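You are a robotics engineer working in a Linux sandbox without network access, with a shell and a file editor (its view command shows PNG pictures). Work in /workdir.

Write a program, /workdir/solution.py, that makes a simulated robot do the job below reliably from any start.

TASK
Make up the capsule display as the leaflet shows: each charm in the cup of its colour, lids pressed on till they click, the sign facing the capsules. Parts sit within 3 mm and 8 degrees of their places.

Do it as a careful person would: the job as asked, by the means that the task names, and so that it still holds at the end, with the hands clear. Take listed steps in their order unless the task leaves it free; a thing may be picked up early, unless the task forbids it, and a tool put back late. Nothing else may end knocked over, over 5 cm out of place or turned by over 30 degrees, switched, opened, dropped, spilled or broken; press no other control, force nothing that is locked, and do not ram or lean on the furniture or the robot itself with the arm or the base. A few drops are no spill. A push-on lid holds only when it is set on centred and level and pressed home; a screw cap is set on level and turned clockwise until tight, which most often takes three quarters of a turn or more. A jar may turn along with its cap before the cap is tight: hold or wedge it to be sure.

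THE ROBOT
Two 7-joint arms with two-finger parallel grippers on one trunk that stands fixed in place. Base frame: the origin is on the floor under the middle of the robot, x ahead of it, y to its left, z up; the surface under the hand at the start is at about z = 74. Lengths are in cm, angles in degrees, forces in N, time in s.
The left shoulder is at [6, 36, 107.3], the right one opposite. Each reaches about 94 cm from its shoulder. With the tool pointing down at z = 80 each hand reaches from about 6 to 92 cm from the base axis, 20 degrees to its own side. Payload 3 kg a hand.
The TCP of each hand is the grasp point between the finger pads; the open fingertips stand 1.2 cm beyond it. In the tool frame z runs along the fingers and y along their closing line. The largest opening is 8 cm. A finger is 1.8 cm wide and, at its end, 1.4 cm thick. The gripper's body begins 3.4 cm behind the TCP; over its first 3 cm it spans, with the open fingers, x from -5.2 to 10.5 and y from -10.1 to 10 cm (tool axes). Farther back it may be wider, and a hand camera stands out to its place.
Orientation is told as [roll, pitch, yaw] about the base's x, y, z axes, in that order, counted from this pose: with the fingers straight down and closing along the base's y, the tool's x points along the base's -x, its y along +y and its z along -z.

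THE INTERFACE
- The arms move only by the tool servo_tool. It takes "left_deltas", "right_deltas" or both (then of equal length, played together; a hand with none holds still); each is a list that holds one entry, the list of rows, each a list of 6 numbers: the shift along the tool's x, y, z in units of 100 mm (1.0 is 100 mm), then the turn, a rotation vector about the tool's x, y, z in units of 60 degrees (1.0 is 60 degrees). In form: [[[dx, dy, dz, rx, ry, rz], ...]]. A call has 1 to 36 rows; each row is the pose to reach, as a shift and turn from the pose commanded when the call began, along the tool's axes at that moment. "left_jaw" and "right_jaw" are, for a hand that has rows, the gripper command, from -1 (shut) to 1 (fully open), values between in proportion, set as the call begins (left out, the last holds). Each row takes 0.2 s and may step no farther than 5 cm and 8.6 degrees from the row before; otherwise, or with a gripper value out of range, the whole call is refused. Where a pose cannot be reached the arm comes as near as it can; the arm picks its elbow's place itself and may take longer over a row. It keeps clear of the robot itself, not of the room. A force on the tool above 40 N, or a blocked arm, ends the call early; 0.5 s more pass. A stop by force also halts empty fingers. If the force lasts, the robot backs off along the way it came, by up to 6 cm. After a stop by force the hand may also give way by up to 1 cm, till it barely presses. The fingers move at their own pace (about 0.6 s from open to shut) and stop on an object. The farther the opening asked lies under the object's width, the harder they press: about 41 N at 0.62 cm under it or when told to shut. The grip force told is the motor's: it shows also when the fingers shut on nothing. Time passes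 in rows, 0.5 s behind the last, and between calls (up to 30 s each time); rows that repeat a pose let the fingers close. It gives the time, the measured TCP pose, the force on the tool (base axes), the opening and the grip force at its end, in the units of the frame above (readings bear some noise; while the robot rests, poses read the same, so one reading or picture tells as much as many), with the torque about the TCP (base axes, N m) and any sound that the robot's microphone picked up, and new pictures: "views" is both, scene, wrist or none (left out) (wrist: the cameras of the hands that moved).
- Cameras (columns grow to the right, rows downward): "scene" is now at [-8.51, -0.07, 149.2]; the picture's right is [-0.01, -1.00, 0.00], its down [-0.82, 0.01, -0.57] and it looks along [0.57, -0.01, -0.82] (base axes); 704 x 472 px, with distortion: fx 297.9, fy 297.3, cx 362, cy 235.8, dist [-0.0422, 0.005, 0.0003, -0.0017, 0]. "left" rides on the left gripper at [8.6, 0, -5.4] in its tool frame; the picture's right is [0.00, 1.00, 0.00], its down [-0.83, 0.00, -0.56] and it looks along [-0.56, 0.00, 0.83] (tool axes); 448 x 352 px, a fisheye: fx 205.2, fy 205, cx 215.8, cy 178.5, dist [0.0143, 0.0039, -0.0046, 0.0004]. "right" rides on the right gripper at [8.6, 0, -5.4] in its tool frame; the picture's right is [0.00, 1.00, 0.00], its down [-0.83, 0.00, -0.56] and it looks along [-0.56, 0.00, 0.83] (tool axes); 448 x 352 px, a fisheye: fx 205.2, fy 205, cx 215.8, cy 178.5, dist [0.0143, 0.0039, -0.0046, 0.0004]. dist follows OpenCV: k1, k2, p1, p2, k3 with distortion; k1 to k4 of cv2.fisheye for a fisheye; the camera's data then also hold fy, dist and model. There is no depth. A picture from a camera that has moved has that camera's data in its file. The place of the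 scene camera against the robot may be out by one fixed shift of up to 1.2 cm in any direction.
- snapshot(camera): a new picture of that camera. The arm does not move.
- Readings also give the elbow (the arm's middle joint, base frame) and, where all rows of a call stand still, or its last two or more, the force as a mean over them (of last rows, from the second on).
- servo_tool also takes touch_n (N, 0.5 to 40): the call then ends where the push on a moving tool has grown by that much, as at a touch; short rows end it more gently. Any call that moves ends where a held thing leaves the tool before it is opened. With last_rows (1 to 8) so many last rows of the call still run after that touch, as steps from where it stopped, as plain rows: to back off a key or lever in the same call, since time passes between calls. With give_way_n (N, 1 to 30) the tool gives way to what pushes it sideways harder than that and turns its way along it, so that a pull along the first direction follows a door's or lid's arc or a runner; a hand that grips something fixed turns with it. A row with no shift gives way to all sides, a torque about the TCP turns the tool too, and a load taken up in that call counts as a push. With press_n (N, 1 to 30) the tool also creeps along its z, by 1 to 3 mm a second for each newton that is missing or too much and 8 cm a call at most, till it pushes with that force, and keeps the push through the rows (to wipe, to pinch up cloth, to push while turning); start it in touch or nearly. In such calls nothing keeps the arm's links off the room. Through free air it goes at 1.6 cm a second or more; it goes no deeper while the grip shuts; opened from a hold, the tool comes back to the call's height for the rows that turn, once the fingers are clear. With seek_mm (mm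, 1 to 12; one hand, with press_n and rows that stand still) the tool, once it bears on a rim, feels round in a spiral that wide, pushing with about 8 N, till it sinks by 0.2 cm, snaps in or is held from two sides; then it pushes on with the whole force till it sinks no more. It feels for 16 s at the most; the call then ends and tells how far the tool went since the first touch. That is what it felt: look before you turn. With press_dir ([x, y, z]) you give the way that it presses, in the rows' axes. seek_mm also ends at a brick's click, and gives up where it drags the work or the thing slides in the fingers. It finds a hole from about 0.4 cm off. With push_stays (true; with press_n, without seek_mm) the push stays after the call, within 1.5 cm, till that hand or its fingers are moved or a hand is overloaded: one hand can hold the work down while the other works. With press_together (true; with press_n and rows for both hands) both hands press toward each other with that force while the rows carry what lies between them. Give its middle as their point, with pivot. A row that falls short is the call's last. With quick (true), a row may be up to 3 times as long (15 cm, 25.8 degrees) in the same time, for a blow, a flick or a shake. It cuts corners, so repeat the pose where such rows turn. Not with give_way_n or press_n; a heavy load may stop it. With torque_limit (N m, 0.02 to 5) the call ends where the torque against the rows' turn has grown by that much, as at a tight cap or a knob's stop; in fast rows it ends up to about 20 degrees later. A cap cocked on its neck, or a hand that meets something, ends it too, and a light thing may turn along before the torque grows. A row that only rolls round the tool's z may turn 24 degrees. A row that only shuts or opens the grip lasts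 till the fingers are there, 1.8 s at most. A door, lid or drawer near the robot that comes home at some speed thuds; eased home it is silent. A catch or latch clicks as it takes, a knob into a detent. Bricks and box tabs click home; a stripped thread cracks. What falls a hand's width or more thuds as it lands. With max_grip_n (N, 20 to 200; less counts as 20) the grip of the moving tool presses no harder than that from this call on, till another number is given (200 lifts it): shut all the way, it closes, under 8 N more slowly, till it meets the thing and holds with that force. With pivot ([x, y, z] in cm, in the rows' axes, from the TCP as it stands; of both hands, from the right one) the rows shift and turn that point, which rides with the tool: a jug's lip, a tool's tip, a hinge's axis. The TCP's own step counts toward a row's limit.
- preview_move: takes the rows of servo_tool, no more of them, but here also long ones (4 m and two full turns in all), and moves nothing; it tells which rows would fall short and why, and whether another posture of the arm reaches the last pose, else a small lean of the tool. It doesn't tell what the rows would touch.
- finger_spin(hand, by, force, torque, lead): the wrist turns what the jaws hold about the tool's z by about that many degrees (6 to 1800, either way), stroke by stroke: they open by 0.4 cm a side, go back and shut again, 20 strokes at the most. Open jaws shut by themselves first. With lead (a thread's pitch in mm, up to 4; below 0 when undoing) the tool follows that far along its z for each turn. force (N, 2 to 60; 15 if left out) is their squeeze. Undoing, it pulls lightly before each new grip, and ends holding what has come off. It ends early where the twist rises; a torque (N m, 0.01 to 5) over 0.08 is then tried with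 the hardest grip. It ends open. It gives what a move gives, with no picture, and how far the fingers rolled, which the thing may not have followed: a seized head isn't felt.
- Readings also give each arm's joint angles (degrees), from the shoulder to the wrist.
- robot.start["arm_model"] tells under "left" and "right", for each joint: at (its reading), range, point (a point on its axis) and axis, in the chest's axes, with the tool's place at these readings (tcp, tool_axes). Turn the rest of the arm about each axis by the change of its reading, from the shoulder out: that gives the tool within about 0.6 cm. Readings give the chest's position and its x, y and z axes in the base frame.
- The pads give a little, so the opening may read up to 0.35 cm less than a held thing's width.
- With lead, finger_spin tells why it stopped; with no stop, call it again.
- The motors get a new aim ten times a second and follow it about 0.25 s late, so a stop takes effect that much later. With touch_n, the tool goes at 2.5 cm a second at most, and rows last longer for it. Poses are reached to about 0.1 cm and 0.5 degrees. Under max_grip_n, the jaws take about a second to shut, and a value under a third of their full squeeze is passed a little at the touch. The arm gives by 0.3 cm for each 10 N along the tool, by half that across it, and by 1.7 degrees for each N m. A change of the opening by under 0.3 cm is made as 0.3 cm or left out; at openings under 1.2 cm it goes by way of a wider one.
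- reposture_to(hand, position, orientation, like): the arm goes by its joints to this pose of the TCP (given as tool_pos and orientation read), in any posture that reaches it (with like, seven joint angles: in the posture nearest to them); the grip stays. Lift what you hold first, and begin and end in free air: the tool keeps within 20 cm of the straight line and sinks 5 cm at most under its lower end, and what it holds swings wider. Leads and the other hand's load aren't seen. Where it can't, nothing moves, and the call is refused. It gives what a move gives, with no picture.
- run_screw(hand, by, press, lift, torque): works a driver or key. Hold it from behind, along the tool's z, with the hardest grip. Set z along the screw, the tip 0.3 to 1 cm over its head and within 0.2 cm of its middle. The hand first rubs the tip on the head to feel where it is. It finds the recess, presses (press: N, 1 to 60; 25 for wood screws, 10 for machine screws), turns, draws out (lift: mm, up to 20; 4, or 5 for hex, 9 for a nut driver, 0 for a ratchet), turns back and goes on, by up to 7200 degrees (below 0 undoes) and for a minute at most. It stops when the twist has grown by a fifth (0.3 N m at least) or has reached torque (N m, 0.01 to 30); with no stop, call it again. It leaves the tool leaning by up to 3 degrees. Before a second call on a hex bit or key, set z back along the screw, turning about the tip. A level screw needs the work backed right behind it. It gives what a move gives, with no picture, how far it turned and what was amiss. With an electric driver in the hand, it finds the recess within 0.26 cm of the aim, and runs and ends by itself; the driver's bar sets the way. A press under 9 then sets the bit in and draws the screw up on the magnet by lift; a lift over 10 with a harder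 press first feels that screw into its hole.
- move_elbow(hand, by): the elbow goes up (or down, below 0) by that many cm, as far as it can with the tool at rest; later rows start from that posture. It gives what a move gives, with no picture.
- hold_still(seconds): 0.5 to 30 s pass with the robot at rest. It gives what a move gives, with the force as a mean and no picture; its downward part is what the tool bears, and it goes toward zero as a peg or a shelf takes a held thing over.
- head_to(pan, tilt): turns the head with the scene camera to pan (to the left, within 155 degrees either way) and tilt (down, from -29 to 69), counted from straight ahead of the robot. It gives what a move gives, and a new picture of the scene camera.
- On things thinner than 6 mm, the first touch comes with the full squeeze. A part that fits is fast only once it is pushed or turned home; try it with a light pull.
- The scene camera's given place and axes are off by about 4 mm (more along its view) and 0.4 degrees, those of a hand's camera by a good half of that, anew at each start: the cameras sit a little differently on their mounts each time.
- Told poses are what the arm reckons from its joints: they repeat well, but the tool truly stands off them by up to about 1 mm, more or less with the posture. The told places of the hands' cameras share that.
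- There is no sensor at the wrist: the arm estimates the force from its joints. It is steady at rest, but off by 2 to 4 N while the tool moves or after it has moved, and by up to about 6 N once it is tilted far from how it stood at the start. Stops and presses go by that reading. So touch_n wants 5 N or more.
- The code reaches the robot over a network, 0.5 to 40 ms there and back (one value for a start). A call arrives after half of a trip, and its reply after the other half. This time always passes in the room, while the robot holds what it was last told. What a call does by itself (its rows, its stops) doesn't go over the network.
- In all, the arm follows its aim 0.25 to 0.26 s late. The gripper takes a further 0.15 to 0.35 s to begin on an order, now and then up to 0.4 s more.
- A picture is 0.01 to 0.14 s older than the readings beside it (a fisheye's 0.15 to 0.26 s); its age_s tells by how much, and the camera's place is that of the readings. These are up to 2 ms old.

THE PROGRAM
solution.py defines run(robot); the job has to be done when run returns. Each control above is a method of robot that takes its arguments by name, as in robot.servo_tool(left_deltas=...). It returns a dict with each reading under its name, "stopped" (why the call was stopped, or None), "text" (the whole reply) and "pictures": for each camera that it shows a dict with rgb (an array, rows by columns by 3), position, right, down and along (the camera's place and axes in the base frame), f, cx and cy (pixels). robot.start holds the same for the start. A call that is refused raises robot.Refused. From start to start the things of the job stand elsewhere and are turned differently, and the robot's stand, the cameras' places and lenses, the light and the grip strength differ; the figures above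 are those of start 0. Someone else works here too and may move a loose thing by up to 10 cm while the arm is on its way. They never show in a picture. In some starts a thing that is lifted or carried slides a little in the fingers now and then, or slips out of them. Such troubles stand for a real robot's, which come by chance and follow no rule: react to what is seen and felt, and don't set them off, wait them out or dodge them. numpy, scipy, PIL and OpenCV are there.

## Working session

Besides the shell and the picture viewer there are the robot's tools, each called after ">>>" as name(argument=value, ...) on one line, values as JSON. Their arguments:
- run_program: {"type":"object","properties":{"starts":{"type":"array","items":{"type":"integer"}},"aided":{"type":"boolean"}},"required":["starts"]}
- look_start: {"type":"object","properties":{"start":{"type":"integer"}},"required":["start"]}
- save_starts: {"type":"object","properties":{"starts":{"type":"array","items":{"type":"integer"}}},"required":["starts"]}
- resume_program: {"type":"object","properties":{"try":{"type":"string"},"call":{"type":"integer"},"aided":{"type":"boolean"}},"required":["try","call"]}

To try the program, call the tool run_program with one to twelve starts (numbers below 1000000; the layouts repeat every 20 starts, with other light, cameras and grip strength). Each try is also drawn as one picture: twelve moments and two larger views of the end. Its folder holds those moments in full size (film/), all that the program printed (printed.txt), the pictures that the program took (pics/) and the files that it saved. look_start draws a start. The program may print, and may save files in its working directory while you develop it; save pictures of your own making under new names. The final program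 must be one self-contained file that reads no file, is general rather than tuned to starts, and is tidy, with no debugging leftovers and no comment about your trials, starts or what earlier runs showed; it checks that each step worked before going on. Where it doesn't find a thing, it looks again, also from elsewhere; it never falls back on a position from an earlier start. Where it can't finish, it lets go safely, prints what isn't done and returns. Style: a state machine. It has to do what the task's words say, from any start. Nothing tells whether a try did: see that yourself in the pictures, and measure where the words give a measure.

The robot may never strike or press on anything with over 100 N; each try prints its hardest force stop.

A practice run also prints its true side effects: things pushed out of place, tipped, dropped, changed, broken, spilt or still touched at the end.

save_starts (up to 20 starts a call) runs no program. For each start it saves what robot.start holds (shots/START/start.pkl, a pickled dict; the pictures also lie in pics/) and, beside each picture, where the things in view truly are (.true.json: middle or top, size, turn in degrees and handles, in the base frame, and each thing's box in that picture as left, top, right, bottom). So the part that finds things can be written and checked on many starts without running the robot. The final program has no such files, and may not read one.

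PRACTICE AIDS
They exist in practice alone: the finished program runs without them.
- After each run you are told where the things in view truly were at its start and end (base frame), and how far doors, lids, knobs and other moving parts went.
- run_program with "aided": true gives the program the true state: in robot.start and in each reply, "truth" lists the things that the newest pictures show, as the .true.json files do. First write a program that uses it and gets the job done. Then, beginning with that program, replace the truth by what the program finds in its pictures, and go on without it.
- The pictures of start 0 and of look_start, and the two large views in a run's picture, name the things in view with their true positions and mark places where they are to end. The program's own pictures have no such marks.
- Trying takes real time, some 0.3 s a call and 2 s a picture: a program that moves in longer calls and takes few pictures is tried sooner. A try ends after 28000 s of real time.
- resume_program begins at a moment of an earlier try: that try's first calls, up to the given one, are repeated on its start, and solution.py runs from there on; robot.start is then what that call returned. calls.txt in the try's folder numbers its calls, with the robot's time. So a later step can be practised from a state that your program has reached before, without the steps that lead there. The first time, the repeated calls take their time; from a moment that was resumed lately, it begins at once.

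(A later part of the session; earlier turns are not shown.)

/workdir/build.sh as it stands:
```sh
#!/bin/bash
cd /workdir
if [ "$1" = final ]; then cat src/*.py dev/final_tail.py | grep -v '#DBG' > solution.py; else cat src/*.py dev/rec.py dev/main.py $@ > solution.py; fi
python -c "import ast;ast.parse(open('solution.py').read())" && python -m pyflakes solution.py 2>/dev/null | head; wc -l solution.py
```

```bash
cd /workdir; cat src/h_grips.py
```

```text
# ---------------------------------------------------------------------------- planning a pick and place
@dataclass(eq=False)
class Grip:
    """A way to hold a part from above: the hand's yaw and the TCP's place in the part's axes."""
    yaw: float
    xy: tuple
    height: float
    width: float
    force: float = 20.0
    penalty: float = 0.0
    pitch: float = 0.0
    play: float = 1.5

    def tcp(self, pose):
        return raised(pose[:2] + turned(self.xy, pose[5]), pose[2] + self.height)

    def load(self, part):
        """The held part's underside, from the TCP of a hand at zero yaw."""
        points = part.underside() - raised(self.xy, self.height)
        return raised(turned(points[:, :2], -self.yaw), points[:, 2])


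def sure_grips(kind, colour):
    """Grips in which a part lies square and at a known place."""
    if kind == "cup":
        return [Grip(yaw, (0, 0), 2.7, 4.7) for yaw in range(0, 360, 10)]
    if kind == "lid":
        return [Grip(yaw, (0, 0), 1.45, 4.7, 30.0) for yaw in range(0, 360, 10)]
    if kind == "sign":
        return [Grip(yaw, (0, 0), SIGN_H - 2.6, 0.3, 60.0, play=2.2) for yaw in (0, 180)]
    if colour == "blue":
        return [Grip(yaw, (0, 0), 2.1, 1.7) for yaw in range(0, 360, 90)]
    if colour == "yellow":
        return [Grip(yaw + flip, turned((0, 0.12), yaw), 1.9, 2.26) for yaw in range(0, 360, 72) for flip in (0, 180)]
    if colour == "pink":
        return [Grip(yaw, (0, -0.09), 1.9, 2.17) for yaw in (0, 180)]
    return [Grip(yaw, (0, 0.1), 1.9, 2.0) for yaw in (90, 270)]


def rough_grips(part):
    """Grips good enough to take a part out of a tight place or to turn it over."""
    width, yaws = 2.4 if part.kind == "charm" else 4.7, range(0, 360, 90 if part.kind == "charm" else 10)
    if part.lie == "inverted":
        return [Grip(yaw, (0, 0), {"cup": 2.2, "lid": 2.6, "charm": 1.9}[part.kind], width) for yaw in yaws]
    if part.lie == "tipped":
        return [Grip(yaw, (0, 0), 1.75 if part.kind == "charm" else 2.6, width, pitch=-20.0) for yaw in (90, 270)]
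    height = {"cup": 2.7, "lid": 1.5, "charm": 1.75}[part.kind]
    grips = [Grip(yaw, (0, 0), height, width, 20.0, 0.3 + abs(pitch) / 60.0, pitch, 1.1)
             for pitch in (0, -15, 18, 36) for yaw in range(0, 360, 10)]
    return grips + sure_grips(part.kind, part.colour) * (part.lie == "upright")


@dataclass
class Stance:
    """One pose of a hand at a part, and how good it is."""
    arm: Arm
    grip: Grip
    yaw: float
    room: float
    merit: float


def stances(arm, pose, grips, prisms, play=None):
    found = []
    for grip in grips:
        tcp = grip.tcp(pose)
        yaws = arm.yaws_like(tcp[:2], pose[5] + grip.yaw)
        if yaws:
            shape = hand_shape(grip.width + (grip.play if play is None else play), grip.pitch)
            room = float(room_left(prisms, shape, tcp[:2], yaws[0], tcp[2]))
            found += [Stance(arm, grip, yaw, room, -grip.penalty - arm.strain(tcp[:2]) - abs(yaw) / 900.0) for yaw in yaws]
    return found


@dataclass
class Move:
    pick: Stance
    put: Stance
    spot: np.ndarray = None     # where on the table the part is set down, if it does not go to its place

    @property
    def room(self):
        return min(self.pick.room, self.put.room)

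    @property
    def merit(self):
        return self.room + self.pick.merit + self.put.merit - abs(self.put.yaw - self.pick.yaw) / 500.0


def direct_move(bench, arms, part, colour):
    """The best move that takes an upright part straight to its place."""
    seat, grips = bench.seat(part.kind, colour), sure_grips(part.kind, colour)
    if part.kind == "charm":
        seat[2] = CUP_TOP + TIP - grips[0].height
    moves = []
    for arm in arms:
        picks = stances(arm, part.pose, grips, bench.prisms(without=part))
        puts = stances(arm, seat, grips, bench.prisms(without=part, but=colour), play=0.8)
        moves += [Move(pick, put) for pick in picks for put in puts if part.kind in ("cup", "lid") or pick.grip is put.grip]
    return max(moves, key=lambda move: move.merit, default=None)


def staged_move(bench, arms, part, colour):
    """The best move to a free spot of the table; on the way it turns over a part that needs it."""
    prisms, seat = bench.prisms(without=part), bench.seat(part.kind, colour)
    picks = [pick for arm in arms for pick in stances(arm, part.pose, rough_grips(part), prisms)]
    if not picks:
        return None
    pick = max(picks, key=lambda stance: stance.room + stance.merit)
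    arm, grip, near = pick.arm, pick.grip, part.xy
    if part.lie == "inverted":
        arm, near = next(other for other in arms if other is not arm), MEETING[:2]
        grip = replace(grip, height=sure_grips(part.kind, colour)[0].height)
    elif part.lie == "tipped":
        grip = replace(grip, pitch=45.0, height=1.7)
    spots = grid(np.arange(26, 76, 1.5), np.arange(-50, 50, 1.5), 0)[:, :2]
    spots = spots[bench.on_table(spots) & arm.reaches(spots, 3.0)
                  & np.any([other.reaches(spots, 3.0) for other in arms if other.reaches(seat[:2])], 0)]
    free = np.min([p.distance(spots) / (8.0 if p.top < TABLE_Z + 3.0 else 13.0) for p in prisms], 0)
    cost = np.linalg.norm(spots - near, axis=1) / 150.0 + arm.strain(spots) / 2.0 - np.minimum(free, 1.0)
    moves = []
    for spot in spots[np.argsort(cost)[:6]]:
        for turn in range(-150, 181, 30):
            pose = standing(spot, TABLE_Z, part.yaw + turn)
            moves += [Move(pick, put, pose) for put in stances(arm, pose, [grip], prisms)]
    return max(moves, key=lambda move: move.put.room + move.merit, default=None)


def plan_move(bench, arms, part, colour, may_stage):
    direct = direct_move(bench, arms, part, colour) if part.lie == "upright" else None
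    if part.kind == "sign" or (direct and direct.room > (0.7 if may_stage else 0.0)):
        return direct
    staged = staged_move(bench, arms, part, colour)
    return direct if direct and (not staged or direct.room > staged.room - 0.3) else staged


def carrying_line(bench, arm, goal, radius):
    """A short way for a load of this radius that leads over the bare table and round other things."""
    start = arm.aim[0][:2]
    corner = np.minimum(start, goal) - 18.0
    cells = np.indices((np.maximum(start, goal) + 18.0 - corner).astype(int))
    xy, index = corner + cells.reshape(2, -1).T, np.arange(cells[0].size).reshape(cells[0].shape)
    cost = 1.0 + 4.0 * ~bench.on_table(xy) + 50.0 * ~arm.reaches(xy, -1.0) + 3.0 * arm.strain(xy)
    for prism in bench.prisms():
        near = np.interp(prism.distance(xy) - radius, (0.0, 1.0, 3.0), (1.0, 0.5, 0.0))
        cost += near * min(prism.top - TABLE_Z, 8.0) * (1.5 if prism.half == BLOCK_HALF else 4.0)
    pairs = [(index[1:], index[:-1]), (index[:, 1:], index[:, :-1]),
             (index[1:, 1:], index[:-1, :-1]), (index[1:, :-1], index[:-1, 1:])]
    one, other = (np.concatenate([pair[k].ravel() for pair in pairs]) for k in (0, 1))
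    weights = (cost[one] + cost[other]) * np.linalg.norm(xy[one] - xy[other], axis=1)
    first, last = (np.linalg.norm(xy - end, axis=1).argmin() for end in (start, goal))
    onward = dijkstra(sparse.csr_matrix((weights, (one, other)), (len(xy),) * 2), False, last, True)[1]
    line = [first]
    while line[-1] != last:
        line.append(onward[line[-1]])
    return [*ndimage.gaussian_filter1d(xy[line], 1.5, axis=0, mode="nearest")[2:-2], goal]
```

```bash
cd /workdir; sed -n 1,270p src/i_job.py
```

```text
# ---------------------------------------------------------------------------- the job
STEPS = [(kind, colour) for kind in ("cup", "charm", "lid") for colour in COLOURS] + [("sign", "teal")]
PATIENCE = 24                  # setbacks in one step before the job is given up


class Job:
    """A state machine: each state is a method that does one thing, checks it and names the next state."""

    def __init__(self, robot):
        self.robot, self.bench = robot, Bench()
        readings = dict(robot.start)
        self.arms = [Arm(robot, side, readings) for side in HANDS]
        self.head_mount = np.zeros(6)
        self.arm = self.step = self.part = self.move = None
        self.first_view = self.front_view = self.last_seen = self.miss = None
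        self.others = None         # after a fall: where the parts like the fallen one lay before
        self.setbacks, self.stagings, self.nudges = Counter(), Counter(), Counter()
        self.fits = {"cup": self.seat_cup, "charm": self.drop_charm, "lid": self.press_lid, "sign": self.slot_sign}
        self.checks = {"cup": self.check_cup, "charm": self.check_charm, "lid": self.check_lid, "sign": self.check_sign}

    def run(self):
        state = self.survey
        while state:
            DBG('--', state.__name__, self.step)  #DBG
            try:
                state = state()
            except (Setback, self.robot.Refused) as why:
                DBG('RAISED', why)  #DBG
                state = None if self.setbacks[self.step] > PATIENCE + 3 else self.recover
                self.setbacks[self.step] += 1
        missing = [f"{colour} {kind}" for kind, colour in STEPS if (kind, colour) not in self.bench.placed]
        print("Not done: " + ", ".join(missing) if missing else "The display is made up.")

    def again(self, state):
        """Count a setback, and go on with this state unless there have been too many."""
        self.setbacks[self.step] += 1
        DBG('SETBACK', self.setbacks[self.step], state.__name__)  #DBG
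        return state if self.setbacks[self.step] <= PATIENCE else self.finish

    # ------------------------------------------------------------------------ moving and looking
    def fly(self, xy, yaw, z, floor=CRUISE_Z, pitch=0.0, width=None):
        """Take the working hand to a pose, or as near above it as things allow."""
        arm = self.arm
        shape = np.vstack([hand_shape(w, p) for w, p in ((arm.width, arm.pitch), (width or arm.width, pitch))])
        if arm.grip:
            shape, pitch, width = np.vstack([shape, arm.grip.load(self.part)]), arm.pitch, None
        relief = Relief(self.bench.prisms(), 1.5)
        z = max(z, float(relief.lowest(shape, xy, yaw)) + CLEAR)
        arm.travel([xy], yaw, z, relief, shape, floor, 3.0, pitch, width=width)

    def use(self, arm):
        """Make this the working arm, with the other out of its way."""
        for self.arm in self.arms:
            home = self.arm.home
            if self.arm is not arm and np.linalg.norm(self.arm.pos - home) > 2.0:
                self.fly(home[:2], 0.0, home[2], floor=CRUISE_Z if self.bench.top else home[2], width=8.0)
                if self.arm.twisted:
                    self.arm.straighten()
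        self.arm = arm

    def use_best(self, *places):
        """Work with the arm that best reaches these places, the first above all."""
        self.use(min(self.arms, key=lambda arm: arm.strain(np.array(places)).sum() + 10.0 * ~arm.reaches(places[0])
                     + 0.3 * (arm is not self.arm)))

    def head_view(self, pan=None):
        self.use(None)
        reply = self.robot.snapshot(camera="scene") if pan is None else self.robot.head_to(pan=pan, tilt=52.0)
        return View(reply["pictures"]["scene"]).remount(self.head_mount)

    def look_down(self, xy, z, yaw=None, floor=CRUISE_Z):
        """A picture from straight above a place, at the yaw given or the handiest near it."""
        arm = self.arm
        yaws = (arm.yaw if yaw is None else yaw) + np.arange(-300, 301, 10.0)
        places = xy + LOOK_AHEAD * heading(yaws)
        within = arm.at_span(places, CRAMPED - 1.0, REACH[1])
        lowest = Relief(self.bench.prisms(), 1.5).lowest(hand_shape(8.0), within, yaws) + CLEAR
        cost = (np.maximum(lowest, z) + 3.0 * np.linalg.norm(places - within, axis=1) + np.abs(yaws - yaws[30]) / 30.0
                + 1000.0 * ~(arm.turns_to(within, yaws) & arm.reaches(within, -0.1)))
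        self.fly(within[cost.argmin()], yaws[cost.argmin()], z, floor, width=8.0)
        return arm.look()

    def note(self, view):
        self.bench.note(view)
        if self.others is not None and view.tool is not None and self.step[0] != "sign":
            self.bench.note_stray(view, *self.step)

    def block_in(self, view, hidden=(), reaches=(10, 5, 2)):
        """Bring the block's pose up to date from a picture; tell whether it was found there."""
        bench = self.bench
        solid = block_solid([c for c in COLOURS if ("cup", c) not in bench.placed], STEPS[-1] not in bench.placed)
        others = bench.contents() + [part.prism() for part in bench.find(*STEPS[-1])]
        clear = view.without([prism.corners(0.1) for prism in others] + list(hidden))
        pose, quality = fit([clear], solid, bench.block, (0, 1, 5), reaches, damping=50.0)
        DBG('block', pose - bench.block, quality)  #DBG
        if quality > 0.6:
            bench.block = pose
        bench.block_lost = quality <= 0.6
        return not bench.block_lost

    # ------------------------------------------------------------------------ getting to know the table
    def survey(self):
        for pan in (None, 0.0, -25.0, 25.0):
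            self.first_view = self.head_view(pan)
            found = spot_block(self.first_view)
            if found:
                self.bench.block = standing(found[0], TABLE_Z, found[1])
                self.bench.note_table(self.first_view)
                return self.calibrate
        return self.finish

    def calibrate(self):
        """Learn how each camera sits on its hand from four views of the block, then the head's camera."""
        bench = self.bench
        for arm in self.arms:
            self.use(arm)
            across = wrap(2 * (bench.block[5] + 90.0)) / 2
            across += 0.0 if arm.turns_to(bench.block[:2], across, 25.0) else -math.copysign(60.0, across)
            back = across - 180.0 * arm.sign
            ends = placed(grid((-8.0, 8.0), [0.0], 0.0), bench.block)[:, :2]
            ends = ends[np.argsort(np.linalg.norm(ends - arm.pos[:2], axis=1))]
            views = [self.look_down(end - 2.5 * heading(yaw), CRUISE_Z + lift, yaw)
                     for end, yaw, lift in zip(ends[[0, 1, 1, 0]], (across, across, back, back), (6, 0, 0, 0))]
            rough = fit(views, block_solid((), False), bench.block, (0, 1, 5), (28, 16, 8))[0]
            mounts = np.zeros((2, 6))
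            fits = [fit(views, block_solid(), rough + (0, 0, 0, 0, 0, flip), (0, 1, 5), (8, 5, 3, 2), mount)
                    for flip, mount in zip((0, 180), mounts)]
            best = int(fits[1][1] > fits[0][1])
            DBG('calib', fits, mounts[best])  #DBG
            if fits[best][1] < 0.8:
                return self.again(self.survey)
            bench.block, arm.mount = fits[best][0], mounts[best]
            if arm is self.arms[0]:
                fit([self.first_view], block_solid(), bench.block, (), (6, 3, 2), self.head_mount)
                bench.note_table(self.first_view)
            for view in views:
                bench.note(view.remount(arm.mount))
        return self.choose

    def find_block(self):
        """The block is not where it was: find it again, with the hand's camera if the hand is not free."""
        bench, busy = self.bench, self.arm is not None and self.arm.holding
        found = spot_block(self.look_down(bench.block[:2], CRUISE_Z + 16.0) if busy else self.head_view())
        if found:
            bench.block = standing(found[0], TABLE_Z, bench.block[5] + wrap(2 * (found[1] - bench.block[5])) / 2)
        if not busy:
            self.use_best(bench.block[:2])
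        if not self.block_in(self.look_down(bench.block[:2], CRUISE_Z + 6.0), reaches=(24, 12, 5, 2)):
            return self.again(self.find_block)
        return self.carry if busy else self.choose

    # ------------------------------------------------------------------------ fetching a part
    def choose(self):
        if self.bench.block_lost:
            return self.find_block
        self.step = next((step for step in STEPS if step not in self.bench.placed), None)
        if self.step is None:
            return self.finish
        if self.arm and self.arm.twisted:
            self.use(None)
        return self.locate

    def candidate(self):
        """The loose part to go for: the one nearest to where it was last seen, or else the likeliest."""
        parts = self.bench.find(*self.step)
        if self.last_seen is not None:
            parts.sort(key=lambda part: np.linalg.norm(part.xy - self.last_seen))
        return next((part for part in parts if all(np.linalg.norm(part.xy - xy) > 1.5 for xy in self.others or [])), None)

    def locate(self):
        bench, guess = self.bench, self.candidate()
        if guess is None:
            return self.search
        self.use_best(guess.xy, bench.seat(*self.step)[:2])
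        if guess.kind == "sign":
            front = guess.yaw + 90.0
            view = self.front_view = self.look_down(guess.xy - 7.0 * heading(front), CRUISE_Z + 3.0, wrap(front))
        else:
            view = self.look_down(guess.xy, CRUISE_Z + guess.z - TABLE_Z)
        self.last_seen = guess.xy
        self.note(view)
        self.part = self.candidate()
        if self.part is None or np.linalg.norm(self.part.xy - guess.xy) > 3.5:
            return self.again(self.locate)
        if not examine(view, self.part, self.others is not None):
            bench.loose.remove(self.part)
            return self.again(self.locate)
        return self.plan

    def search(self):
        """Look for the part where it was last seen, then with the head, then all over the table."""
        bench = self.bench
        sweep = [bench.block[:2] + (x, y) for x, ys in ((-16, (-32, -11, 11, 32)), (6, (32, 11, -11, -32))) for y in ys]
        for place in [self.last_seen] * (self.last_seen is not None) + [None] + sweep:
            if place is None:
                self.note(self.head_view())
            else:
                self.use_best(place)
                self.note(self.look_down(place, CRUISE_Z + 4.0))
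            if self.candidate():
                return self.again(self.locate)
        return self.finish

    def plan(self):
        self.move = plan_move(self.bench, self.arms, self.part, self.step[1], not self.stagings[self.step])
        if self.move is None:
            return self.finish
        DBG('move', self.part.lie, self.move.pick.arm.side, self.move.pick.grip, self.move.pick.yaw, self.move.pick.room, self.move.put.yaw, self.move.put.room, self.move.spot)  #DBG
        return self.approach

    def approach(self):
        """Measure the part closely with the hand that is to take it, and hover over it."""
        part, pick, planned = self.part, self.move.pick, replace(self.part)
        low = part.z + 6.5
        floor = low if pick.arm is self.arm else CRUISE_Z
        self.use(pick.arm)
        if part.kind != "sign":
            view = self.look_down(part.xy, low, pick.yaw, floor)
            if (not examine(view, part, self.others is not None) or part.lie != planned.lie
                    or np.linalg.norm(part.xy - planned.xy) > 0.6):
                self.note(view)
                return self.again(self.locate)
            if part.kind != "charm" or part.lie == "askew" or abs(wrap(part.yaw - planned.yaw)) > 15.0:
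                part.yaw = planned.yaw
        above = part.prism().top + TIP + 1.5
        self.fly(pick.grip.tcp(part.pose)[:2], pick.yaw + wrap(part.yaw - planned.yaw), above, above, pick.grip.pitch, 8.0)
        view = self.arm.look()
        if part.kind == "sign":
            pose, quality = fit([self.front_view, view], SIGN, part.pose, (0, 1, 5), (6, 3, 2))
            part.xy, part.yaw = pose[:2], pose[5]
            there = quality > 0.55
            DBG('sign', pose, quality)  #DBG
        else:
            there = not bare_at(view, part)
        if not there:
            self.note(view)
            return self.again(self.locate)
        pick.yaw += wrap(part.yaw - planned.yaw)
        return self.take

    def take(self):
        arm, part, grip = self.arm, self.part, self.move.pick.grip
        tcp = grip.tcp(part.pose)
        arm.go(raised(tcp[:2], arm.aim[0][2]), tool_axes(self.move.pick.yaw, grip.pitch), hold=3, width=grip.width + grip.play)
        arm.go(raised(tcp[:2], min(arm.aim[0][2], part.prism().top + TIP + 1.0)), step=3.0)
        touched = arm.go(tcp, step=0.5, hold=1, touch_n=7.0)
        if not touched or part.lie == "askew":
            arm.stay(8, width=0.0, max_grip_n=grip.force)
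            DBG('gripped', arm.pos - tcp, arm.width, arm.reading('finger_force'))  #DBG
            if 0.5 * grip.width < arm.width < grip.width + 0.4:
                self.bench.take_off(part)
                arm.grip = grip
                arm.look()  #DBG
                return self.bring()
        self.release(grip.width + grip.play)
        return self.again(self.locate)

    # ------------------------------------------------------------------------ bringing it
    def bring(self):
        return self.carry if self.move.put.arm is self.arm else self.hand_over

    def carry(self):
        """Bring the part low over the table, so that it falls little if it slips."""
        arm, part, put, bench = self.arm, self.part, self.move.put, self.bench
        xy = put.grip.tcp(bench.seat(*self.step) if self.move.spot is None else self.move.spot)[:2]
        shape = np.vstack([hand_shape(arm.width, arm.grip.pitch), arm.grip.load(part)])
        relief = Relief(bench.prisms(), 0.9)
        z = float(relief.lowest(shape, xy, put.yaw)) + CLEAR
```

```bash
cd /workdir; sed -n 271,520p src/i_job.py; cat dev/rec.py dev/main.py dev/e_fault.py dev/e_only.py dev/ev.sh
```

```text
        arm.travel(carrying_line(bench, arm, xy, part.radius), put.yaw, z, relief, shape, 0.0, 1.5, arm.grip.pitch)
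        DBG('carried', z, arm.width)  #DBG
        if not arm.holding:
            raise Setback("the part is gone from the hand")
        return self.fits[part.kind] if self.move.spot is None else self.set_down

    def hand_over(self):
        """Turn an inverted part over: the hands meet level, and the other takes it by its far side."""
        giver, taker, grip = self.arm, self.move.put.arm, self.move.put.grip
        gap = giver.grip.height + grip.height - self.part.height
        for self.arm, back in ((taker, 24.0), (giver, 0.0)):
            place, axes = self.arm.facing(back)
            self.fly(place[:2], 45.0 * self.arm.sign, place[2], place[2], width=grip.width + 1.6)
            self.arm.go(place, axes, turn=6.0, hold=1)
        taker.go(*taker.facing(gap + 4.0), step=3.0, hold=1)
        taker.go(*taker.facing(gap), step=0.5, hold=1, touch_n=8.0)
        taker.stay(8, width=0.0, max_grip_n=grip.force)
        DBG('taken', taker.pos - giver.pos, taker.width, giver.width, taker.reading('force'))  #DBG
        if not 0.5 * grip.width < taker.width < grip.width + 0.4:
            taker.stay(5, width=grip.width + 1.6)
            raise Setback("the other hand missed the part")
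        self.arm, giver.grip, taker.grip, self.part.lie = taker, None, grip, "upright"
        giver.stay(5, width=giver.width + 1.6)
        self.part_hands()
        return self.carry

    def part_hands(self):
        """Draw the empty hand back from the meeting and point both hands down again."""
        for arm in sorted(self.arms, key=lambda arm: arm.grip is not None):
            if arm.rolled:
                backs = [max(abs(arm.pos[1] - MEETING[1]), back) for back in ((0.0,) if arm.grip else (4.0, 24.0))]
                arm.follow([arm.facing(back) for back in backs] + [arm.facing(backs[-1], 0.0)], step=3.0, turn=6.0)
        self.use(self.arm)

    def release(self, width):
        self.arm.grip = None
        self.arm.stay(5, width=width)
        self.arm.shift((0, 0, 4.0), step=1.0, hold=1)

    def set_down(self):
        """Stand the part on the table, leant over if that is to tip it onto its next side."""
        arm, part, put = self.arm, self.part, self.move.put
        tcp = put.grip.tcp(self.move.spot)
        if put.grip.pitch != arm.grip.pitch:
            arm.shift((0, 0, 1.0))
            arm.go(arm.aim[0], tool_axes(put.yaw, put.grip.pitch), turn=6.0)
        touched = arm.go(tcp - (0, 0, 0.05), step=0.5, hold=1, touch_n=6.0)
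        DBG('set down', touched, arm.pos - tcp)  #DBG
        self.release(arm.width + 1.1)
        self.stagings[self.step] += 1
        self.lose(tcp[:2])
        self.bench.loose.append(Part(part.kind, part.colour, self.move.spot[:2], doubt=1.0))
        return self.again(self.locate)

    def lose(self, xy):
        """The part has left the hand about here, and may lie any way up."""
        self.last_seen, self.others = xy, [part.xy for part in self.bench.find(*self.step)]

    def line_up(self):
        """Look at the block again and give the TCP's pose that puts the held part in its place."""
        arm, put = self.arm, self.move.put
        load = arm.grip.load(self.part)
        held = arm.pos + np.vstack([load, load + (0, 0, self.part.height + SAG[self.part.kind])]) @ spin([0, 0, arm.yaw]).T
        if not self.block_in(arm.look(), [held]):
            raise Setback("the block has moved")
        seat = self.bench.seat(*self.step)
        return put.grip.tcp(seat), tool_axes(seat[5] + put.grip.yaw)

    def seat_cup(self):
        arm = self.arm
        tcp, axes = self.line_up()
        arm.go(raised(tcp[:2], arm.aim[0][2] - 0.3), axes)
        touched = arm.go(tcp - (0, 0, 0.15), step=0.4, hold=1, touch_n=6.0)
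        DBG('cup down', arm.pos - tcp, touched, arm.reading('force'))  #DBG
        self.release(arm.width + 1.0)
        return self.check_cup

    def drop_charm(self):
        """The fingers do not fit into the cup: they let the charm go at its rim."""
        arm = self.arm
        tcp, axes = self.line_up()
        tcp[2] = CUP_TOP + TIP + 0.1
        arm.go(raised(tcp[:2], arm.aim[0][2] - 0.3), axes)
        touched = arm.go(tcp, step=0.4, hold=2, touch_n=6.0)
        DBG('charm down', arm.pos - tcp, touched, arm.reading('force'))  #DBG
        self.release(arm.width + 0.45)
        return self.check_charm

    def press_lid(self):
        """Press the lid on till it clicks; if it will not, let it settle on the rim and take it anew."""
        arm = self.arm
        tcp, axes = self.line_up()
        arm.heard = ""
        arm.go(raised(tcp[:2], arm.aim[0][2] - 0.2), axes)
        touched = arm.go(tcp - (0, 0, 0.3), step=0.3, hold=1, touch_n=6.0)
        DBG('lid down', arm.pos - tcp, touched, arm.reading('force'))  #DBG
        for force in (10.0, 24.0, 28.0):
            if "snap" not in arm.heard:
                arm.stay(6, press_n=force)
                DBG('press', force, arm.pos - tcp, arm.reading('force'), arm.width, arm.heard)  #DBG
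        self.release(arm.width + 1.0)
        return self.check_lid

    def slot_sign(self):
        """Set one corner of the sign into the slot, slide it to the slot's end, level the sign and push it home."""
        arm = self.arm
        tcp, axes = self.line_up()
        corner = np.array([SIGN_HALF[0], 0.0, arm.grip.height])
        end = tcp + axes @ corner

        def pose(inset, depth, lean):
            leant = axes @ spin([0, -lean, 0])
            return raised(end[:2] - inset * axes[:2, 0], BLOCK_Z - depth) - leant @ corner, leant

        arm.go(*pose(0.8, -0.5, 7.0), turn=3.0, hold=1)
        touched = arm.go(*pose(0.8, 0.7, 7.0), step=0.2, hold=1, touch_n=5.0)
        DBG('corner', touched, arm.pos - pose(0.8, 0.0, 7.0)[0], arm.reading('force'))  #DBG
        if touched:
            arm.stay(8, press_n=8.0, seek_mm=3)
            DBG('seek', arm.pos - pose(0.8, 0.0, 7.0)[0], arm.reading('force'), arm.readings['stopped'])  #DBG
            end += axes[:, 1] * ((arm.pos - pose(0.8, 0.0, 7.0)[0]) @ axes[:, 1])
        arm.follow([pose(0.8, 0.7, 7.0), pose(-0.25, 0.7, 6.0)], step=0.2, hold=1)
        touched = arm.follow([pose(-0.25, 0.7, lean) for lean in range(5, -1, -1)] + [pose(-0.1, 0.9, 0.0), pose(0.0, 1.5, 0.0)],
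                             step=0.2, hold=1, touch_n=8.0)
        DBG('sign down', touched, arm.pos - tcp, arm.reading('force'))  #DBG
        self.release(2.4)
        return self.check_sign

    # ------------------------------------------------------------------------ checking and putting right
    def look_into(self):
        """A picture from above the capsule in work."""
        bench, kind, colour = self.bench, *self.step
        self.last_seen = bench.seat(kind, colour)[:2]
        view = self.look_down(self.last_seen, TABLE_Z + 9.0, floor=TABLE_Z + 9.0)
        self.block_in(view, [Part("cup", colour, self.last_seen, z=WELL_Z).prism().corners(0.2)])
        return view

    def done(self):
        self.bench.placed.add(self.step)
        self.last_seen = self.others = None
        return self.choose

    def astray(self):
        """The part is not in its place: look for it from there."""
        self.lose(self.bench.seat(*self.step)[:2])
        return self.again(self.search)

    def check_cup(self):
        view = self.look_into()
        seat = self.bench.seat(*self.step)
        pose, quality = fit([view], MOUTH, seat, (0, 1, 2), (8, 4, 2))
        DBG('cup in', pose - seat, quality)  #DBG
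        return self.done() if quality > 0.7 and np.abs(pose - seat).max() < 0.3 else self.astray()

    def check_charm(self):
        colour, view = self.step[1], self.look_into()
        seat = self.bench.seat(*self.step)
        cup = fit([view], MOUTH, self.bench.seat("cup", colour), (0, 1), (8, 4, 2))[0]
        pose, quality = measure_charm(view, colour, cup[:2], seat[2])
        sides = EYELETS.get(colour, (1,))[0]
        self.miss = cup[:2] - pose[:2], wrap(sides * (seat[5] - pose[5])) / sides
        DBG('charm in', cup - seat, self.miss, quality)  #DBG
        if quality < 0.45:
            return self.astray()
        if self.nudges[colour] >= 4 or (np.linalg.norm(self.miss[0]) < NUDGE[0] and abs(self.miss[1]) < NUDGE[1]):
            return self.done()
        return self.nudge_charm

    def nudge_charm(self):
        """Press one fingertip on the charm in its cup and slide it to the middle."""
        arm, bench, (shift, turn) = self.arm, self.bench, self.miss
        self.nudges[self.step[1]] += 1
        seat, turn = bench.seat(*self.step), float(np.clip(turn, -50.0, 50.0))
        top = seat[2] + CHARMS[self.step[1]].rings[..., 2].max() + TIP
        prisms, shape = bench.prisms(but=self.step[1]), hand_shape(8.0)

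        def tcp(xy, yaw, side):
            return xy - turned((0.0, side * 4.7), yaw)

        def merit(way):
            yaws = way[0] + np.array([0.0, turn])
            places = tcp(seat[:2], yaws, way[1])
            return (room_left(prisms, shape, places, yaws, top).min() - abs(way[0] - arm.yaw) / 200.0
                    - 10.0 * np.any(~arm.turns_to(places, yaws) | ~arm.reaches(places)))

        yaw, side = max(((yaw, side) for yaw in arm.yaw + np.arange(-180, 181, 15) for side in (1, -1)), key=merit)
        begin = seat[:2] - 0.6 * shift
        self.fly(tcp(begin, yaw, side), yaw, top + 2.0, floor=TABLE_Z + 7.0, width=8.0)
        touched = arm.go(raised(tcp(begin, yaw, side), top - 0.3), step=0.3, touch_n=5.0)
        DBG('nudge', yaw, side, touched, arm.pos[2] - top, arm.reading('force'))  #DBG
        z = arm.aim[0][2]
        arm.follow([(raised(tcp(begin + share * 1.1 * shift, yaw + share * turn, side), z), tool_axes(yaw + share * turn))
                    for share in np.r_[0, 0, 0, np.linspace(0, 1, 12)]], hold=1, press_n=5.0)
        arm.shift((0, 0, 3.0), step=0.6, hold=1)
        return self.check_charm

    def check_lid(self):
        view = self.look_into()
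        seat = self.bench.seat(*self.step)
        DBG('lid on', self.arm.heard)  #DBG
        return self.done() if "snap" in self.arm.heard else self.astray()

    def check_sign(self):
        bench = self.bench
        seat = bench.seat(*self.step)
        bench.placed.add(self.step)
        front = seat[5] + 90.0
        view = self.look_down(seat[:2] - 8.0 * heading(front), CRUISE_Z + 4.0, wrap(front))
        self.block_in(view)
        pose, quality = fit([view], SIGN, bench.seat(*self.step), (0, 1, 2), (8, 4, 2))
        DBG('sign in', pose - bench.seat(*self.step), quality)  #DBG
        return self.done()

    def recover(self):
        """After a move that went wrong: go on with what the hand still holds, or look for what it has lost."""
        arm = self.arm
        if arm is None or self.step is None:
            return self.again(self.survey)
        place = arm.pos[:2]
        if any(hand.rolled for hand in self.arms):
            self.part_hands()
        arm.shift((0, 0, np.clip(CRUISE_Z - arm.pos[2], 0.0, 3.0)), hold=3)
        if arm.holding:
            return self.again(self.find_block if self.bench.block_lost else self.bring())
        if arm.grip:
            arm.grip, arm.heard = None, ""
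            self.lose(place)
            if np.linalg.norm(place - self.bench.seat(*self.step)[:2]) < 5.0:
                return self.again(self.checks[self.step[0]])
            return self.again(self.search)
        self.note(self.head_view())
        return self.again(self.choose)

    def finish(self):
        """Put back what the hand still holds, and take both hands away."""
        arm = self.arm
        if arm and arm.holding:
            tcp = arm.grip.tcp(self.part.pose)
            self.fly(tcp[:2], self.move.pick.yaw, tcp[2])
            arm.go(tcp, step=0.5, hold=1, touch_n=6.0)
            self.release(arm.width + 1.1)
        self.use(None)


# ---- dev only: record calls
import pickle as _pickle, time as _time
class Recorder:
    def __init__(s, robot):
        s._r=robot; s.start=robot.start; s.Refused=robot.Refused; s.log=[]; s.calls=[]; s.tag=''; s.state=dict(robot.start); s.truth=robot.start.get('truth')
    def __getattr__(s,name):
        f=getattr(s._r,name)
        def call(**kw):
            rep=f(**kw)
            s.state.update(rep); s.truth=rep.get('truth',s.truth)
            s.calls.append((name,kw,rep))
            for cam,pic in rep.get('pictures',{}).items():
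                s.log.append(dict(tag=s.tag,cam=cam,pic=pic,call=len(s.calls),truth=rep.get('truth'),state={k:v for k,v in s.state.items() if k not in('pictures','arm_model','truth')}))
            return rep
        return call
    def save(s):
        _pickle.dump(s.log,open('log.pkl','wb'))
        _pickle.dump((s.start,[(n,k,{a:b for a,b in r.items() if a!='pictures'}) for n,k,r in s.calls]),open('calls.pkl','wb'))
def truth_prisms(T,skip=None):
    P=[]
    for t in T:
        if t is skip: continue
        xy=np.array(t['centre'][:2]); top=t['foot_top_z'][1]; n=t['name']
        if 'block' in n: P.append(Prism(xy,top,t['yaw'],BLOCK_HALF))
        elif n=='capsule sign': P+= [Prism(xy,top,t['yaw'],SIGN_HALF),Prism(xy,TABLE_Z+REST_H,t['yaw'],REST_HALF)]
        elif n=='leaflet': P.append(Prism(xy,top,t['yaw'],(21,9.65),rise=LEAFLET_RISE))
        elif 'cup' in n or 'lid' in n: P.append(Prism(xy,top,radius=2.4))
        elif 'charm' in n: P.append(Prism(xy,top,radius=1.4))
    return P


# ---- dev only
np.set_printoptions(precision=2,suppress=True,linewidth=200)
_R=None; _F=None
def DBG(*a):
    if a[0]=='--': _R.tag=a[1]+' '+str(a[2]); print('--',a[1],a[2],'call',len(_R.calls),'pic',len(_R.log),'t',_R.state.get('time'),file=_F)
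    else: print('   ',*[round(x,2) if isinstance(x,float) else x for x in a],file=_F)
    _F.flush()
def run(robot):
    global _R,_F
    _F=open('debug.txt','w')
    _R=Recorder(robot)
    try: Job(_R).run()
    finally: _R.save(); _F.close()


# ---- experiment: let parts fall on the way
_RNG=np.random.default_rng()
FAULTS=Counter()
class Job(Job):
    def carry(self):
        arm=self.arm
        if self.step[0] not in FAULT_KINDS or FAULTS[self.step]>=1 or self.move.spot is not None: return super().carry()
        FAULTS[self.step]+=1
        plain=arm.follow
        def cut(poses,**kw):
            del arm.follow
            d=np.array([np.linalg.norm(p[0][:2]-poses[-1][0][:2]) for p in poses])
            want=_RNG.uniform(0.5,FAULT_FAR); k=max(2,int(np.abs(d-want).argmin()))
            plain(poses[:k+1],**kw)
            if d[k]<1.6: plain([(arm.aim[0]+raised(_RNG.normal(0,0.7,2),0.),arm.aim[1])])
            DBG('FAULT',d[k],arm.pos)
            arm.stay(4,width=arm.width+1.0); arm.shift((0,0,2.5)); arm.stay(6,width=0.0)
            raise Setback('injected')
        arm.follow=cut
        return super().carry()
FAULT_KINDS=('cup','charm','lid'); FAULT_FAR=8.0


# ---- experiment: some steps only
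STEPS=[('cup','pink'),('cup','green'),('charm','pink'),('charm','green'),('sign','teal')]
NUDGE=(0.05,2.0)
#!/bin/bash
# events of runs
for d in /workdir/runs/$1; do echo "== $(basename $d): $(tail -1 $d/printed.txt | cut -c1-150)"; awk '/^-- /{st=$2" "$3$4" c"$6" p"$8} /RAISED|FAULT|SETBACK/{print "  "st":"substr($0,4,90)} /measure.*(inverted|tipped|askew|None)/{print "  "st":"substr($0,4,90)}' $d/debug.txt | tr -d "'" | uniq | head -${2:-40}; done
```

```bash
cd /workdir; ./build.sh
```

```text
1792 solution.py
```

>>> run_program(starts=[0,3,7], aided=true)

```text
start 0: the program ran to its end; ended at 710 s after 358 calls; force stops 0; side effects: none; picture: runs/016_start0/film.png
truly, at the start (base frame, cm): capsule display block middle [53.0, 15.2, 75.2], turned -90.0 degrees; capsule cup middle [31.1, 11.8, 75.3], turned 173.0 degrees; heart charm middle [37.2, -6.4, 74.6], turned 31.0 degrees; capsule cup middle [30.6, 19.3, 75.3], turned 88.0 degrees; star charm middle [43.1, -4.2, 74.6], turned 62.0 degrees; capsule cup middle [43.9, 34.6, 75.3], turned -32.0 degrees; dice charm middle [61.5, 13.3, 74.8], turned -133.0 degrees; capsule cup middle [61.6, 35.0, 75.3], turned 69.0 degrees; bear charm middle [42.5, 12.1, 74.6], turned -138.0 degrees; capsule sign middle [42.9, -17.1, 78.8], turned -65.0 degrees; capsule lid middle [28.5, 2.4, 75.3], turned 81.0 degrees; capsule lid middle [39.3, 6.0, 75.3], turned -5.0 degrees; capsule lid middle [51.1, -6.4, 75.3], turned 112.0 degrees; capsule lid middle [27.7, -20.2, 75.3], turned -53.0 degrees; leaflet middle [76.1, 8.3, 87.3], turned -90.0 degrees; bead cluster keyring middle [89.9, -35.0, 104.3], turned -96.0 degrees
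truly, at the end (base frame, cm): capsule display block middle [53.0, 15.3, 75.2], turned -90.0 degrees; capsule cup middle [51.3, 25.6, 76.7], turned 173.0 degrees; heart charm middle [51.1, 25.7, 76.4], turned -91.0 degrees; capsule cup middle [51.3, 18.7, 76.7], turned 88.0 degrees; star charm middle [51.4, 18.8, 76.4], turned -89.0 degrees; capsule cup middle [51.3, 11.8, 76.7], turned -34.0 degrees; dice charm middle [51.3, 11.8, 76.6], turned -91.0 degrees; capsule cup middle [51.4, 5.0, 76.7], turned 72.0 degrees; bear charm middle [51.5, 5.1, 76.4], turned -91.0 degrees; capsule sign middle [56.8, 15.4, 79.6], turned -90.0 degrees; capsule lid middle [51.3, 11.8, 78.9], turned 76.0 degrees; capsule lid middle [51.3, 25.6, 78.9], turned -7.0 degrees; capsule lid middle [51.3, 18.7, 78.9], turned 74.0 degrees; capsule lid middle [51.4, 5.0, 78.9], turned -80.0 degrees; screw-on key ring middle [39.9, 51.5, 77.0], turned -90.0 degrees; star bead middle [40.0, 56.2, 75.4], turned -90.0 degrees
The display is made up.

start 3: the program ran to its end; ended at 1021 s after 611 calls; force stops 0; side effects: none; picture: runs/016_start3/film.png
truly, at the start (base frame, cm): capsule display block middle [69.3, -6.5, 75.2], turned -77.0 degrees; capsule cup middle [48.4, 0.5, 75.3], turned 46.0 degrees; heart charm middle [43.3, 14.0, 74.6], turned 48.0 degrees; capsule cup middle [45.1, 31.4, 75.3], turned -172.0 degrees; star charm middle [50.2, 15.9, 74.6], turned -34.0 degrees; capsule cup middle [56.9, 18.1, 75.3], turned 106.0 degrees; dice charm middle [41.6, -36.7, 74.8], turned 162.0 degrees; capsule cup middle [61.1, 26.2, 75.3], turned 15.0 degrees; bear charm middle [50.1, -20.0, 74.6], turned -167.0 degrees; capsule sign middle [70.7, -30.3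, 78.8], turned -74.0 degrees; capsule lid middle [50.0, -25.8, 75.3], turned 16.0 degrees; capsule lid middle [47.3, -35.8, 75.3], turned 163.0 degrees; capsule lid middle [55.4, -13.5, 75.3], turned -76.0 degrees; capsule lid middle [60.3, -31.3, 75.3], turned 41.0 degrees; sign rest middle [70.7, -30.3, 75.1], turned -74.0 degrees; screw-on key ring middle [54.9, 36.5, 77.0], turned -90.0 degrees
truly, at the end (base frame, cm): capsule display block middle [69.3, -6.5, 75.2], turned -77.0 degrees; capsule cup middle [65.3, 3.2, 76.7], turned 49.0 degrees; heart charm middle [65.3, 3.2, 76.4], turned -76.0 degrees; capsule cup middle [66.9, -3.4, 76.7], turned 166.0 degrees; star charm middle [67.0, -3.5, 76.4], turned -77.0 degrees; capsule cup middle [68.4, -10.1, 76.7], turned 50.0 degrees; dice charm middle [68.4, -10.1, 76.6], turned -78.0 degrees; capsule cup middle [69.8, -16.8, 76.7], turned 8.0 degrees; bear charm middle [44.1, -15.5, 74.6], turned 168.0 degrees; capsule sign middle [70.7, -30.3, 78.8], turned -74.0 degrees; capsule lid middle [50.0, -25.8, 75.3], turned 16.0 degrees; capsule lid middle [47.3, -35.8, 75.3], turned 163.0 degrees; capsule lid middle [55.4, -13.5, 75.3], turned -76.0 degrees; capsule lid middle [60.3, -31.3, 75.3], turned 41.0 degrees; letter bead middle [54.9, 50.4, 75.6], turned -95.0 degrees; flower bead middle [54.9, 45.8, 75.4], turned -90.0 degrees
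Not done: green charm, pink lid, yellow lid, blue lid, green lid, teal sign

start 7: the program ran to its end; ended at 755 s after 366 calls; force stops 1, the hardest at 40 N; side effects: none; picture: runs/016_start7/film.png
truly, at the start (base frame, cm): capsule display block middle [59.5, -9.0, 75.2], turned -90.0 degrees; capsule cup middle [50.1, 11.3, 75.3], turned 88.0 degrees; heart charm middle [42.5, -14.8, 74.6], turned -160.0 degrees; capsule cup middle [69.9, -10.0, 75.3], turned 127.0 degrees; star charm middle [36.5, -24.8, 74.6], turned -72.0 degrees; capsule cup middle [47.4, 20.7, 75.3], turned 180.0 degrees; dice charm middle [55.4, -27.0, 74.8], turned 38.0 degrees; capsule cup middle [56.2, 19.3, 75.3], turned -143.0 degrees; bear charm middle [41.4, 17.8, 74.6], turned -160.0 degrees; capsule sign middle [67.0, -38.3, 78.8], turned -103.0 degrees; capsule lid middle [43.8, -22.8, 75.3], turned 16.0 degrees; capsule lid middle [45.9, -0.2, 75.3], turned 77.0 degrees; capsule lid middle [58.1, -35.3, 75.3], turned -33.0 degrees; capsule lid middle [59.2, -43.0, 75.3], turned 0.0 degrees; sign rest middle [67.0, -38.3, 75.1], turned -103.0 degrees; cracked bead middle [61.1, 31.6, 75.6], turned -95.0 degrees
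truly, at the end (base frame, cm): capsule display block middle [59.6, -9.0, 75.2], turned -90.0 degrees; capsule cup middle [57.9, 1.1, 76.7], turned 90.0 degrees; heart charm middle [57.8, 1.0, 76.4], turned -88.0 degrees; capsule cup middle [57.9, -5.5, 76.7], turned 129.0 degrees; star charm middle [58.0, -5.6, 76.4], turned -87.0 degrees; capsule cup middle [57.9, -12.3, 76.7], turned -169.0 degrees; dice charm middle [57.8, -12.0, 76.6], turned -93.0 degrees; capsule cup middle [57.8, -19.2, 76.7], turned -132.0 degrees; bear charm middle [57.9, -19.2, 76.4], turned -88.0 degrees; capsule sign middle [67.0, -38.3, 78.8], turned -103.0 degrees; capsule lid middle [57.9, -5.5, 78.9], turned 15.0 degrees; capsule lid middle [57.9, 1.1, 78.9], turned 76.0 degrees; capsule lid middle [57.9, -12.3, 78.9], turned -51.0 degrees; capsule lid middle [58.7, -27.3, 75.3], turned -16.0 degrees; letter bead middle [49.9, 45.4, 75.6], turned -95.0 degrees; flower bead middle [49.9, 40.8, 75.4], turned -90.0 degrees
Not done: green lid, teal sign
```

```bash
cd /workdir; dev/ev.sh '016_*' 45
```

```text
== 016_start0: The display is made up.
  set_down (charm,pink) c114 p37: SETBACK 1 locate
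  set_down (charm,blue) c175 p54: SETBACK 1 locate
  set_down (charm,green) c223 p66: SETBACK 1 locate
== 016_start3: Not done: green charm, pink lid, yellow lid, blue lid, green lid, teal sign
  take (cup,yellow) c49 p18: SETBACK 1 locate
  locate (cup,yellow) c54 p18: measure cup [45.07 31.43 74.    0.    0.    0.  ] None
  locate (cup,yellow) c54 p18: SETBACK 2 locate
  search (cup,yellow) c56 p19: SETBACK 3 locate
  set_down (cup,green) c114 p37: SETBACK 1 locate
  approach (charm,pink) c140 p44: measure charm [43.21 14.03 74.    0.    0.   47.59] None
  approach (charm,pink) c140 p44: SETBACK 1 locate
  approach (charm,pink) c145 p46: measure charm [43.18 14.06 74.    0.    0.   45.92] None
  approach (charm,pink) c145 p46: SETBACK 2 locate
  approach (charm,pink) c149 p48: measure charm [43.18 14.04 74.    0.    0.   45.99] None
  approach (charm,pink) c149 p48: SETBACK 3 locate
  approach (charm,pink) c153 p50: measure charm [43.18 14.06 74.    0.    0.   46.12] None
  approach (charm,pink) c153 p50: SETBACK 4 locate
  approach (charm,pink) c157 p52: measure charm [43.16 14.06 74.    0.    0.   46.5 ] None
  approach (charm,pink) c157 p52: SETBACK 5 locate
  approach (charm,pink) c161 p54: measure charm [43.2  14.03 74.    0.    0.   45.78] None
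  approach (charm,pink) c161 p54: SETBACK 6 locate
  approach (charm,pink) c165 p56: measure charm [43.16 14.08 74.    0.    0.   46.41] None
  approach (charm,pink) c165 p56: SETBACK 7 locate
  set_down (charm,green) c246 p80: SETBACK 1 locate
  set_down (charm,green) c261 p84: SETBACK 2 locate
  set_down (charm,green) c276 p88: SETBACK 3 locate
  set_down (charm,green) c291 p92: SETBACK 4 locate
  set_down (charm,green) c306 p96: SETBACK 5 locate
  set_down (charm,green) c321 p100: SETBACK 6 locate
  set_down (charm,green) c336 p104: SETBACK 7 locate
  set_down (charm,green) c351 p108: SETBACK 8 locate
  set_down (charm,green) c366 p112: SETBACK 9 locate
  set_down (charm,green) c381 p116: SETBACK 10 locate
  set_down (charm,green) c396 p120: SETBACK 11 locate
  set_down (charm,green) c411 p124: SETBACK 12 locate
  set_down (charm,green) c426 p128: SETBACK 13 locate
  set_down (charm,green) c441 p132: SETBACK 14 locate
  set_down (charm,green) c456 p136: SETBACK 15 locate
  set_down (charm,green) c471 p140: SETBACK 16 locate
  set_down (charm,green) c486 p144: SETBACK 17 locate
  set_down (charm,green) c501 p148: SETBACK 18 locate
  set_down (charm,green) c516 p152: SETBACK 19 locate
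  set_down (charm,green) c531 p156: SETBACK 20 locate
  set_down (charm,green) c546 p160: SETBACK 21 locate
  set_down (charm,green) c561 p164: SETBACK 22 locate
  set_down (charm,green) c576 p168: SETBACK 23 locate
  set_down (charm,green) c591 p172: SETBACK 24 locate
  set_down (charm,green) c606 p176: SETBACK 25 locate
== 016_start7: Not done: green lid, teal sign
  approach (cup,yellow) c44 p16: SETBACK 1 locate
  search (cup,yellow) c48 p18: SETBACK 2 locate
  press_lid (lid,yellow) c236 p72: RAISED stopped in row 6 (right hand): the force on the tool passed its limit at 40 N (the
  recover (lid,yellow) c242 p73: SETBACK 2 carry
  locate (lid,green) c275 p81: measure lid [ 33.59 -18.18  74.     0.     0.     0.  ] None
  locate (lid,green) c275 p81: SETBACK 1 locate
  locate (lid,green) c277 p82: measure lid [33.26 -7.41 74.    0.    0.    0.  ] None
  locate (lid,green) c277 p82: SETBACK 2 locate
  locate (lid,green) c279 p83: measure lid [32.35 10.07 74.    0.    0.    0.  ] askew
  locate (lid,green) c279 p83: SETBACK 3 locate
  press_lid (lid,green) c293 p88: RAISED the block has moved
  recover (lid,green) c294 p89: SETBACK 5 find_block
  press_lid (lid,green) c300 p91: RAISED the block has moved
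  recover (lid,green) c301 p92: SETBACK 7 find_block
  press_lid (lid,green) c307 p94: RAISED the block has moved
  recover (lid,green) c308 p95: SETBACK 9 find_block
  press_lid (lid,green) c314 p97: RAISED the block has moved
  recover (lid,green) c315 p98: SETBACK 11 find_block
  press_lid (lid,green) c321 p100: RAISED the block has moved
  recover (lid,green) c322 p101: SETBACK 13 find_block
  press_lid (lid,green) c328 p103: RAISED the block has moved
  recover (lid,green) c329 p104: SETBACK 15 find_block
  press_lid (lid,green) c335 p106: RAISED the block has moved
  recover (lid,green) c336 p107: SETBACK 17 find_block
  press_lid (lid,green) c342 p109: RAISED the block has moved
  recover (lid,green) c343 p110: SETBACK 19 find_block
  press_lid (lid,green) c349 p112: RAISED the block has moved
  recover (lid,green) c350 p113: SETBACK 21 find_block
  press_lid (lid,green) c356 p115: RAISED the block has moved
  recover (lid,green) c357 p116: SETBACK 23 find_block
  carry (lid,green) c362 p118: RAISED stopped in row 29 (right hand): the held thing left the tool; the commanded pose i
  recover (lid,green) c363 p118: SETBACK 25 search
```

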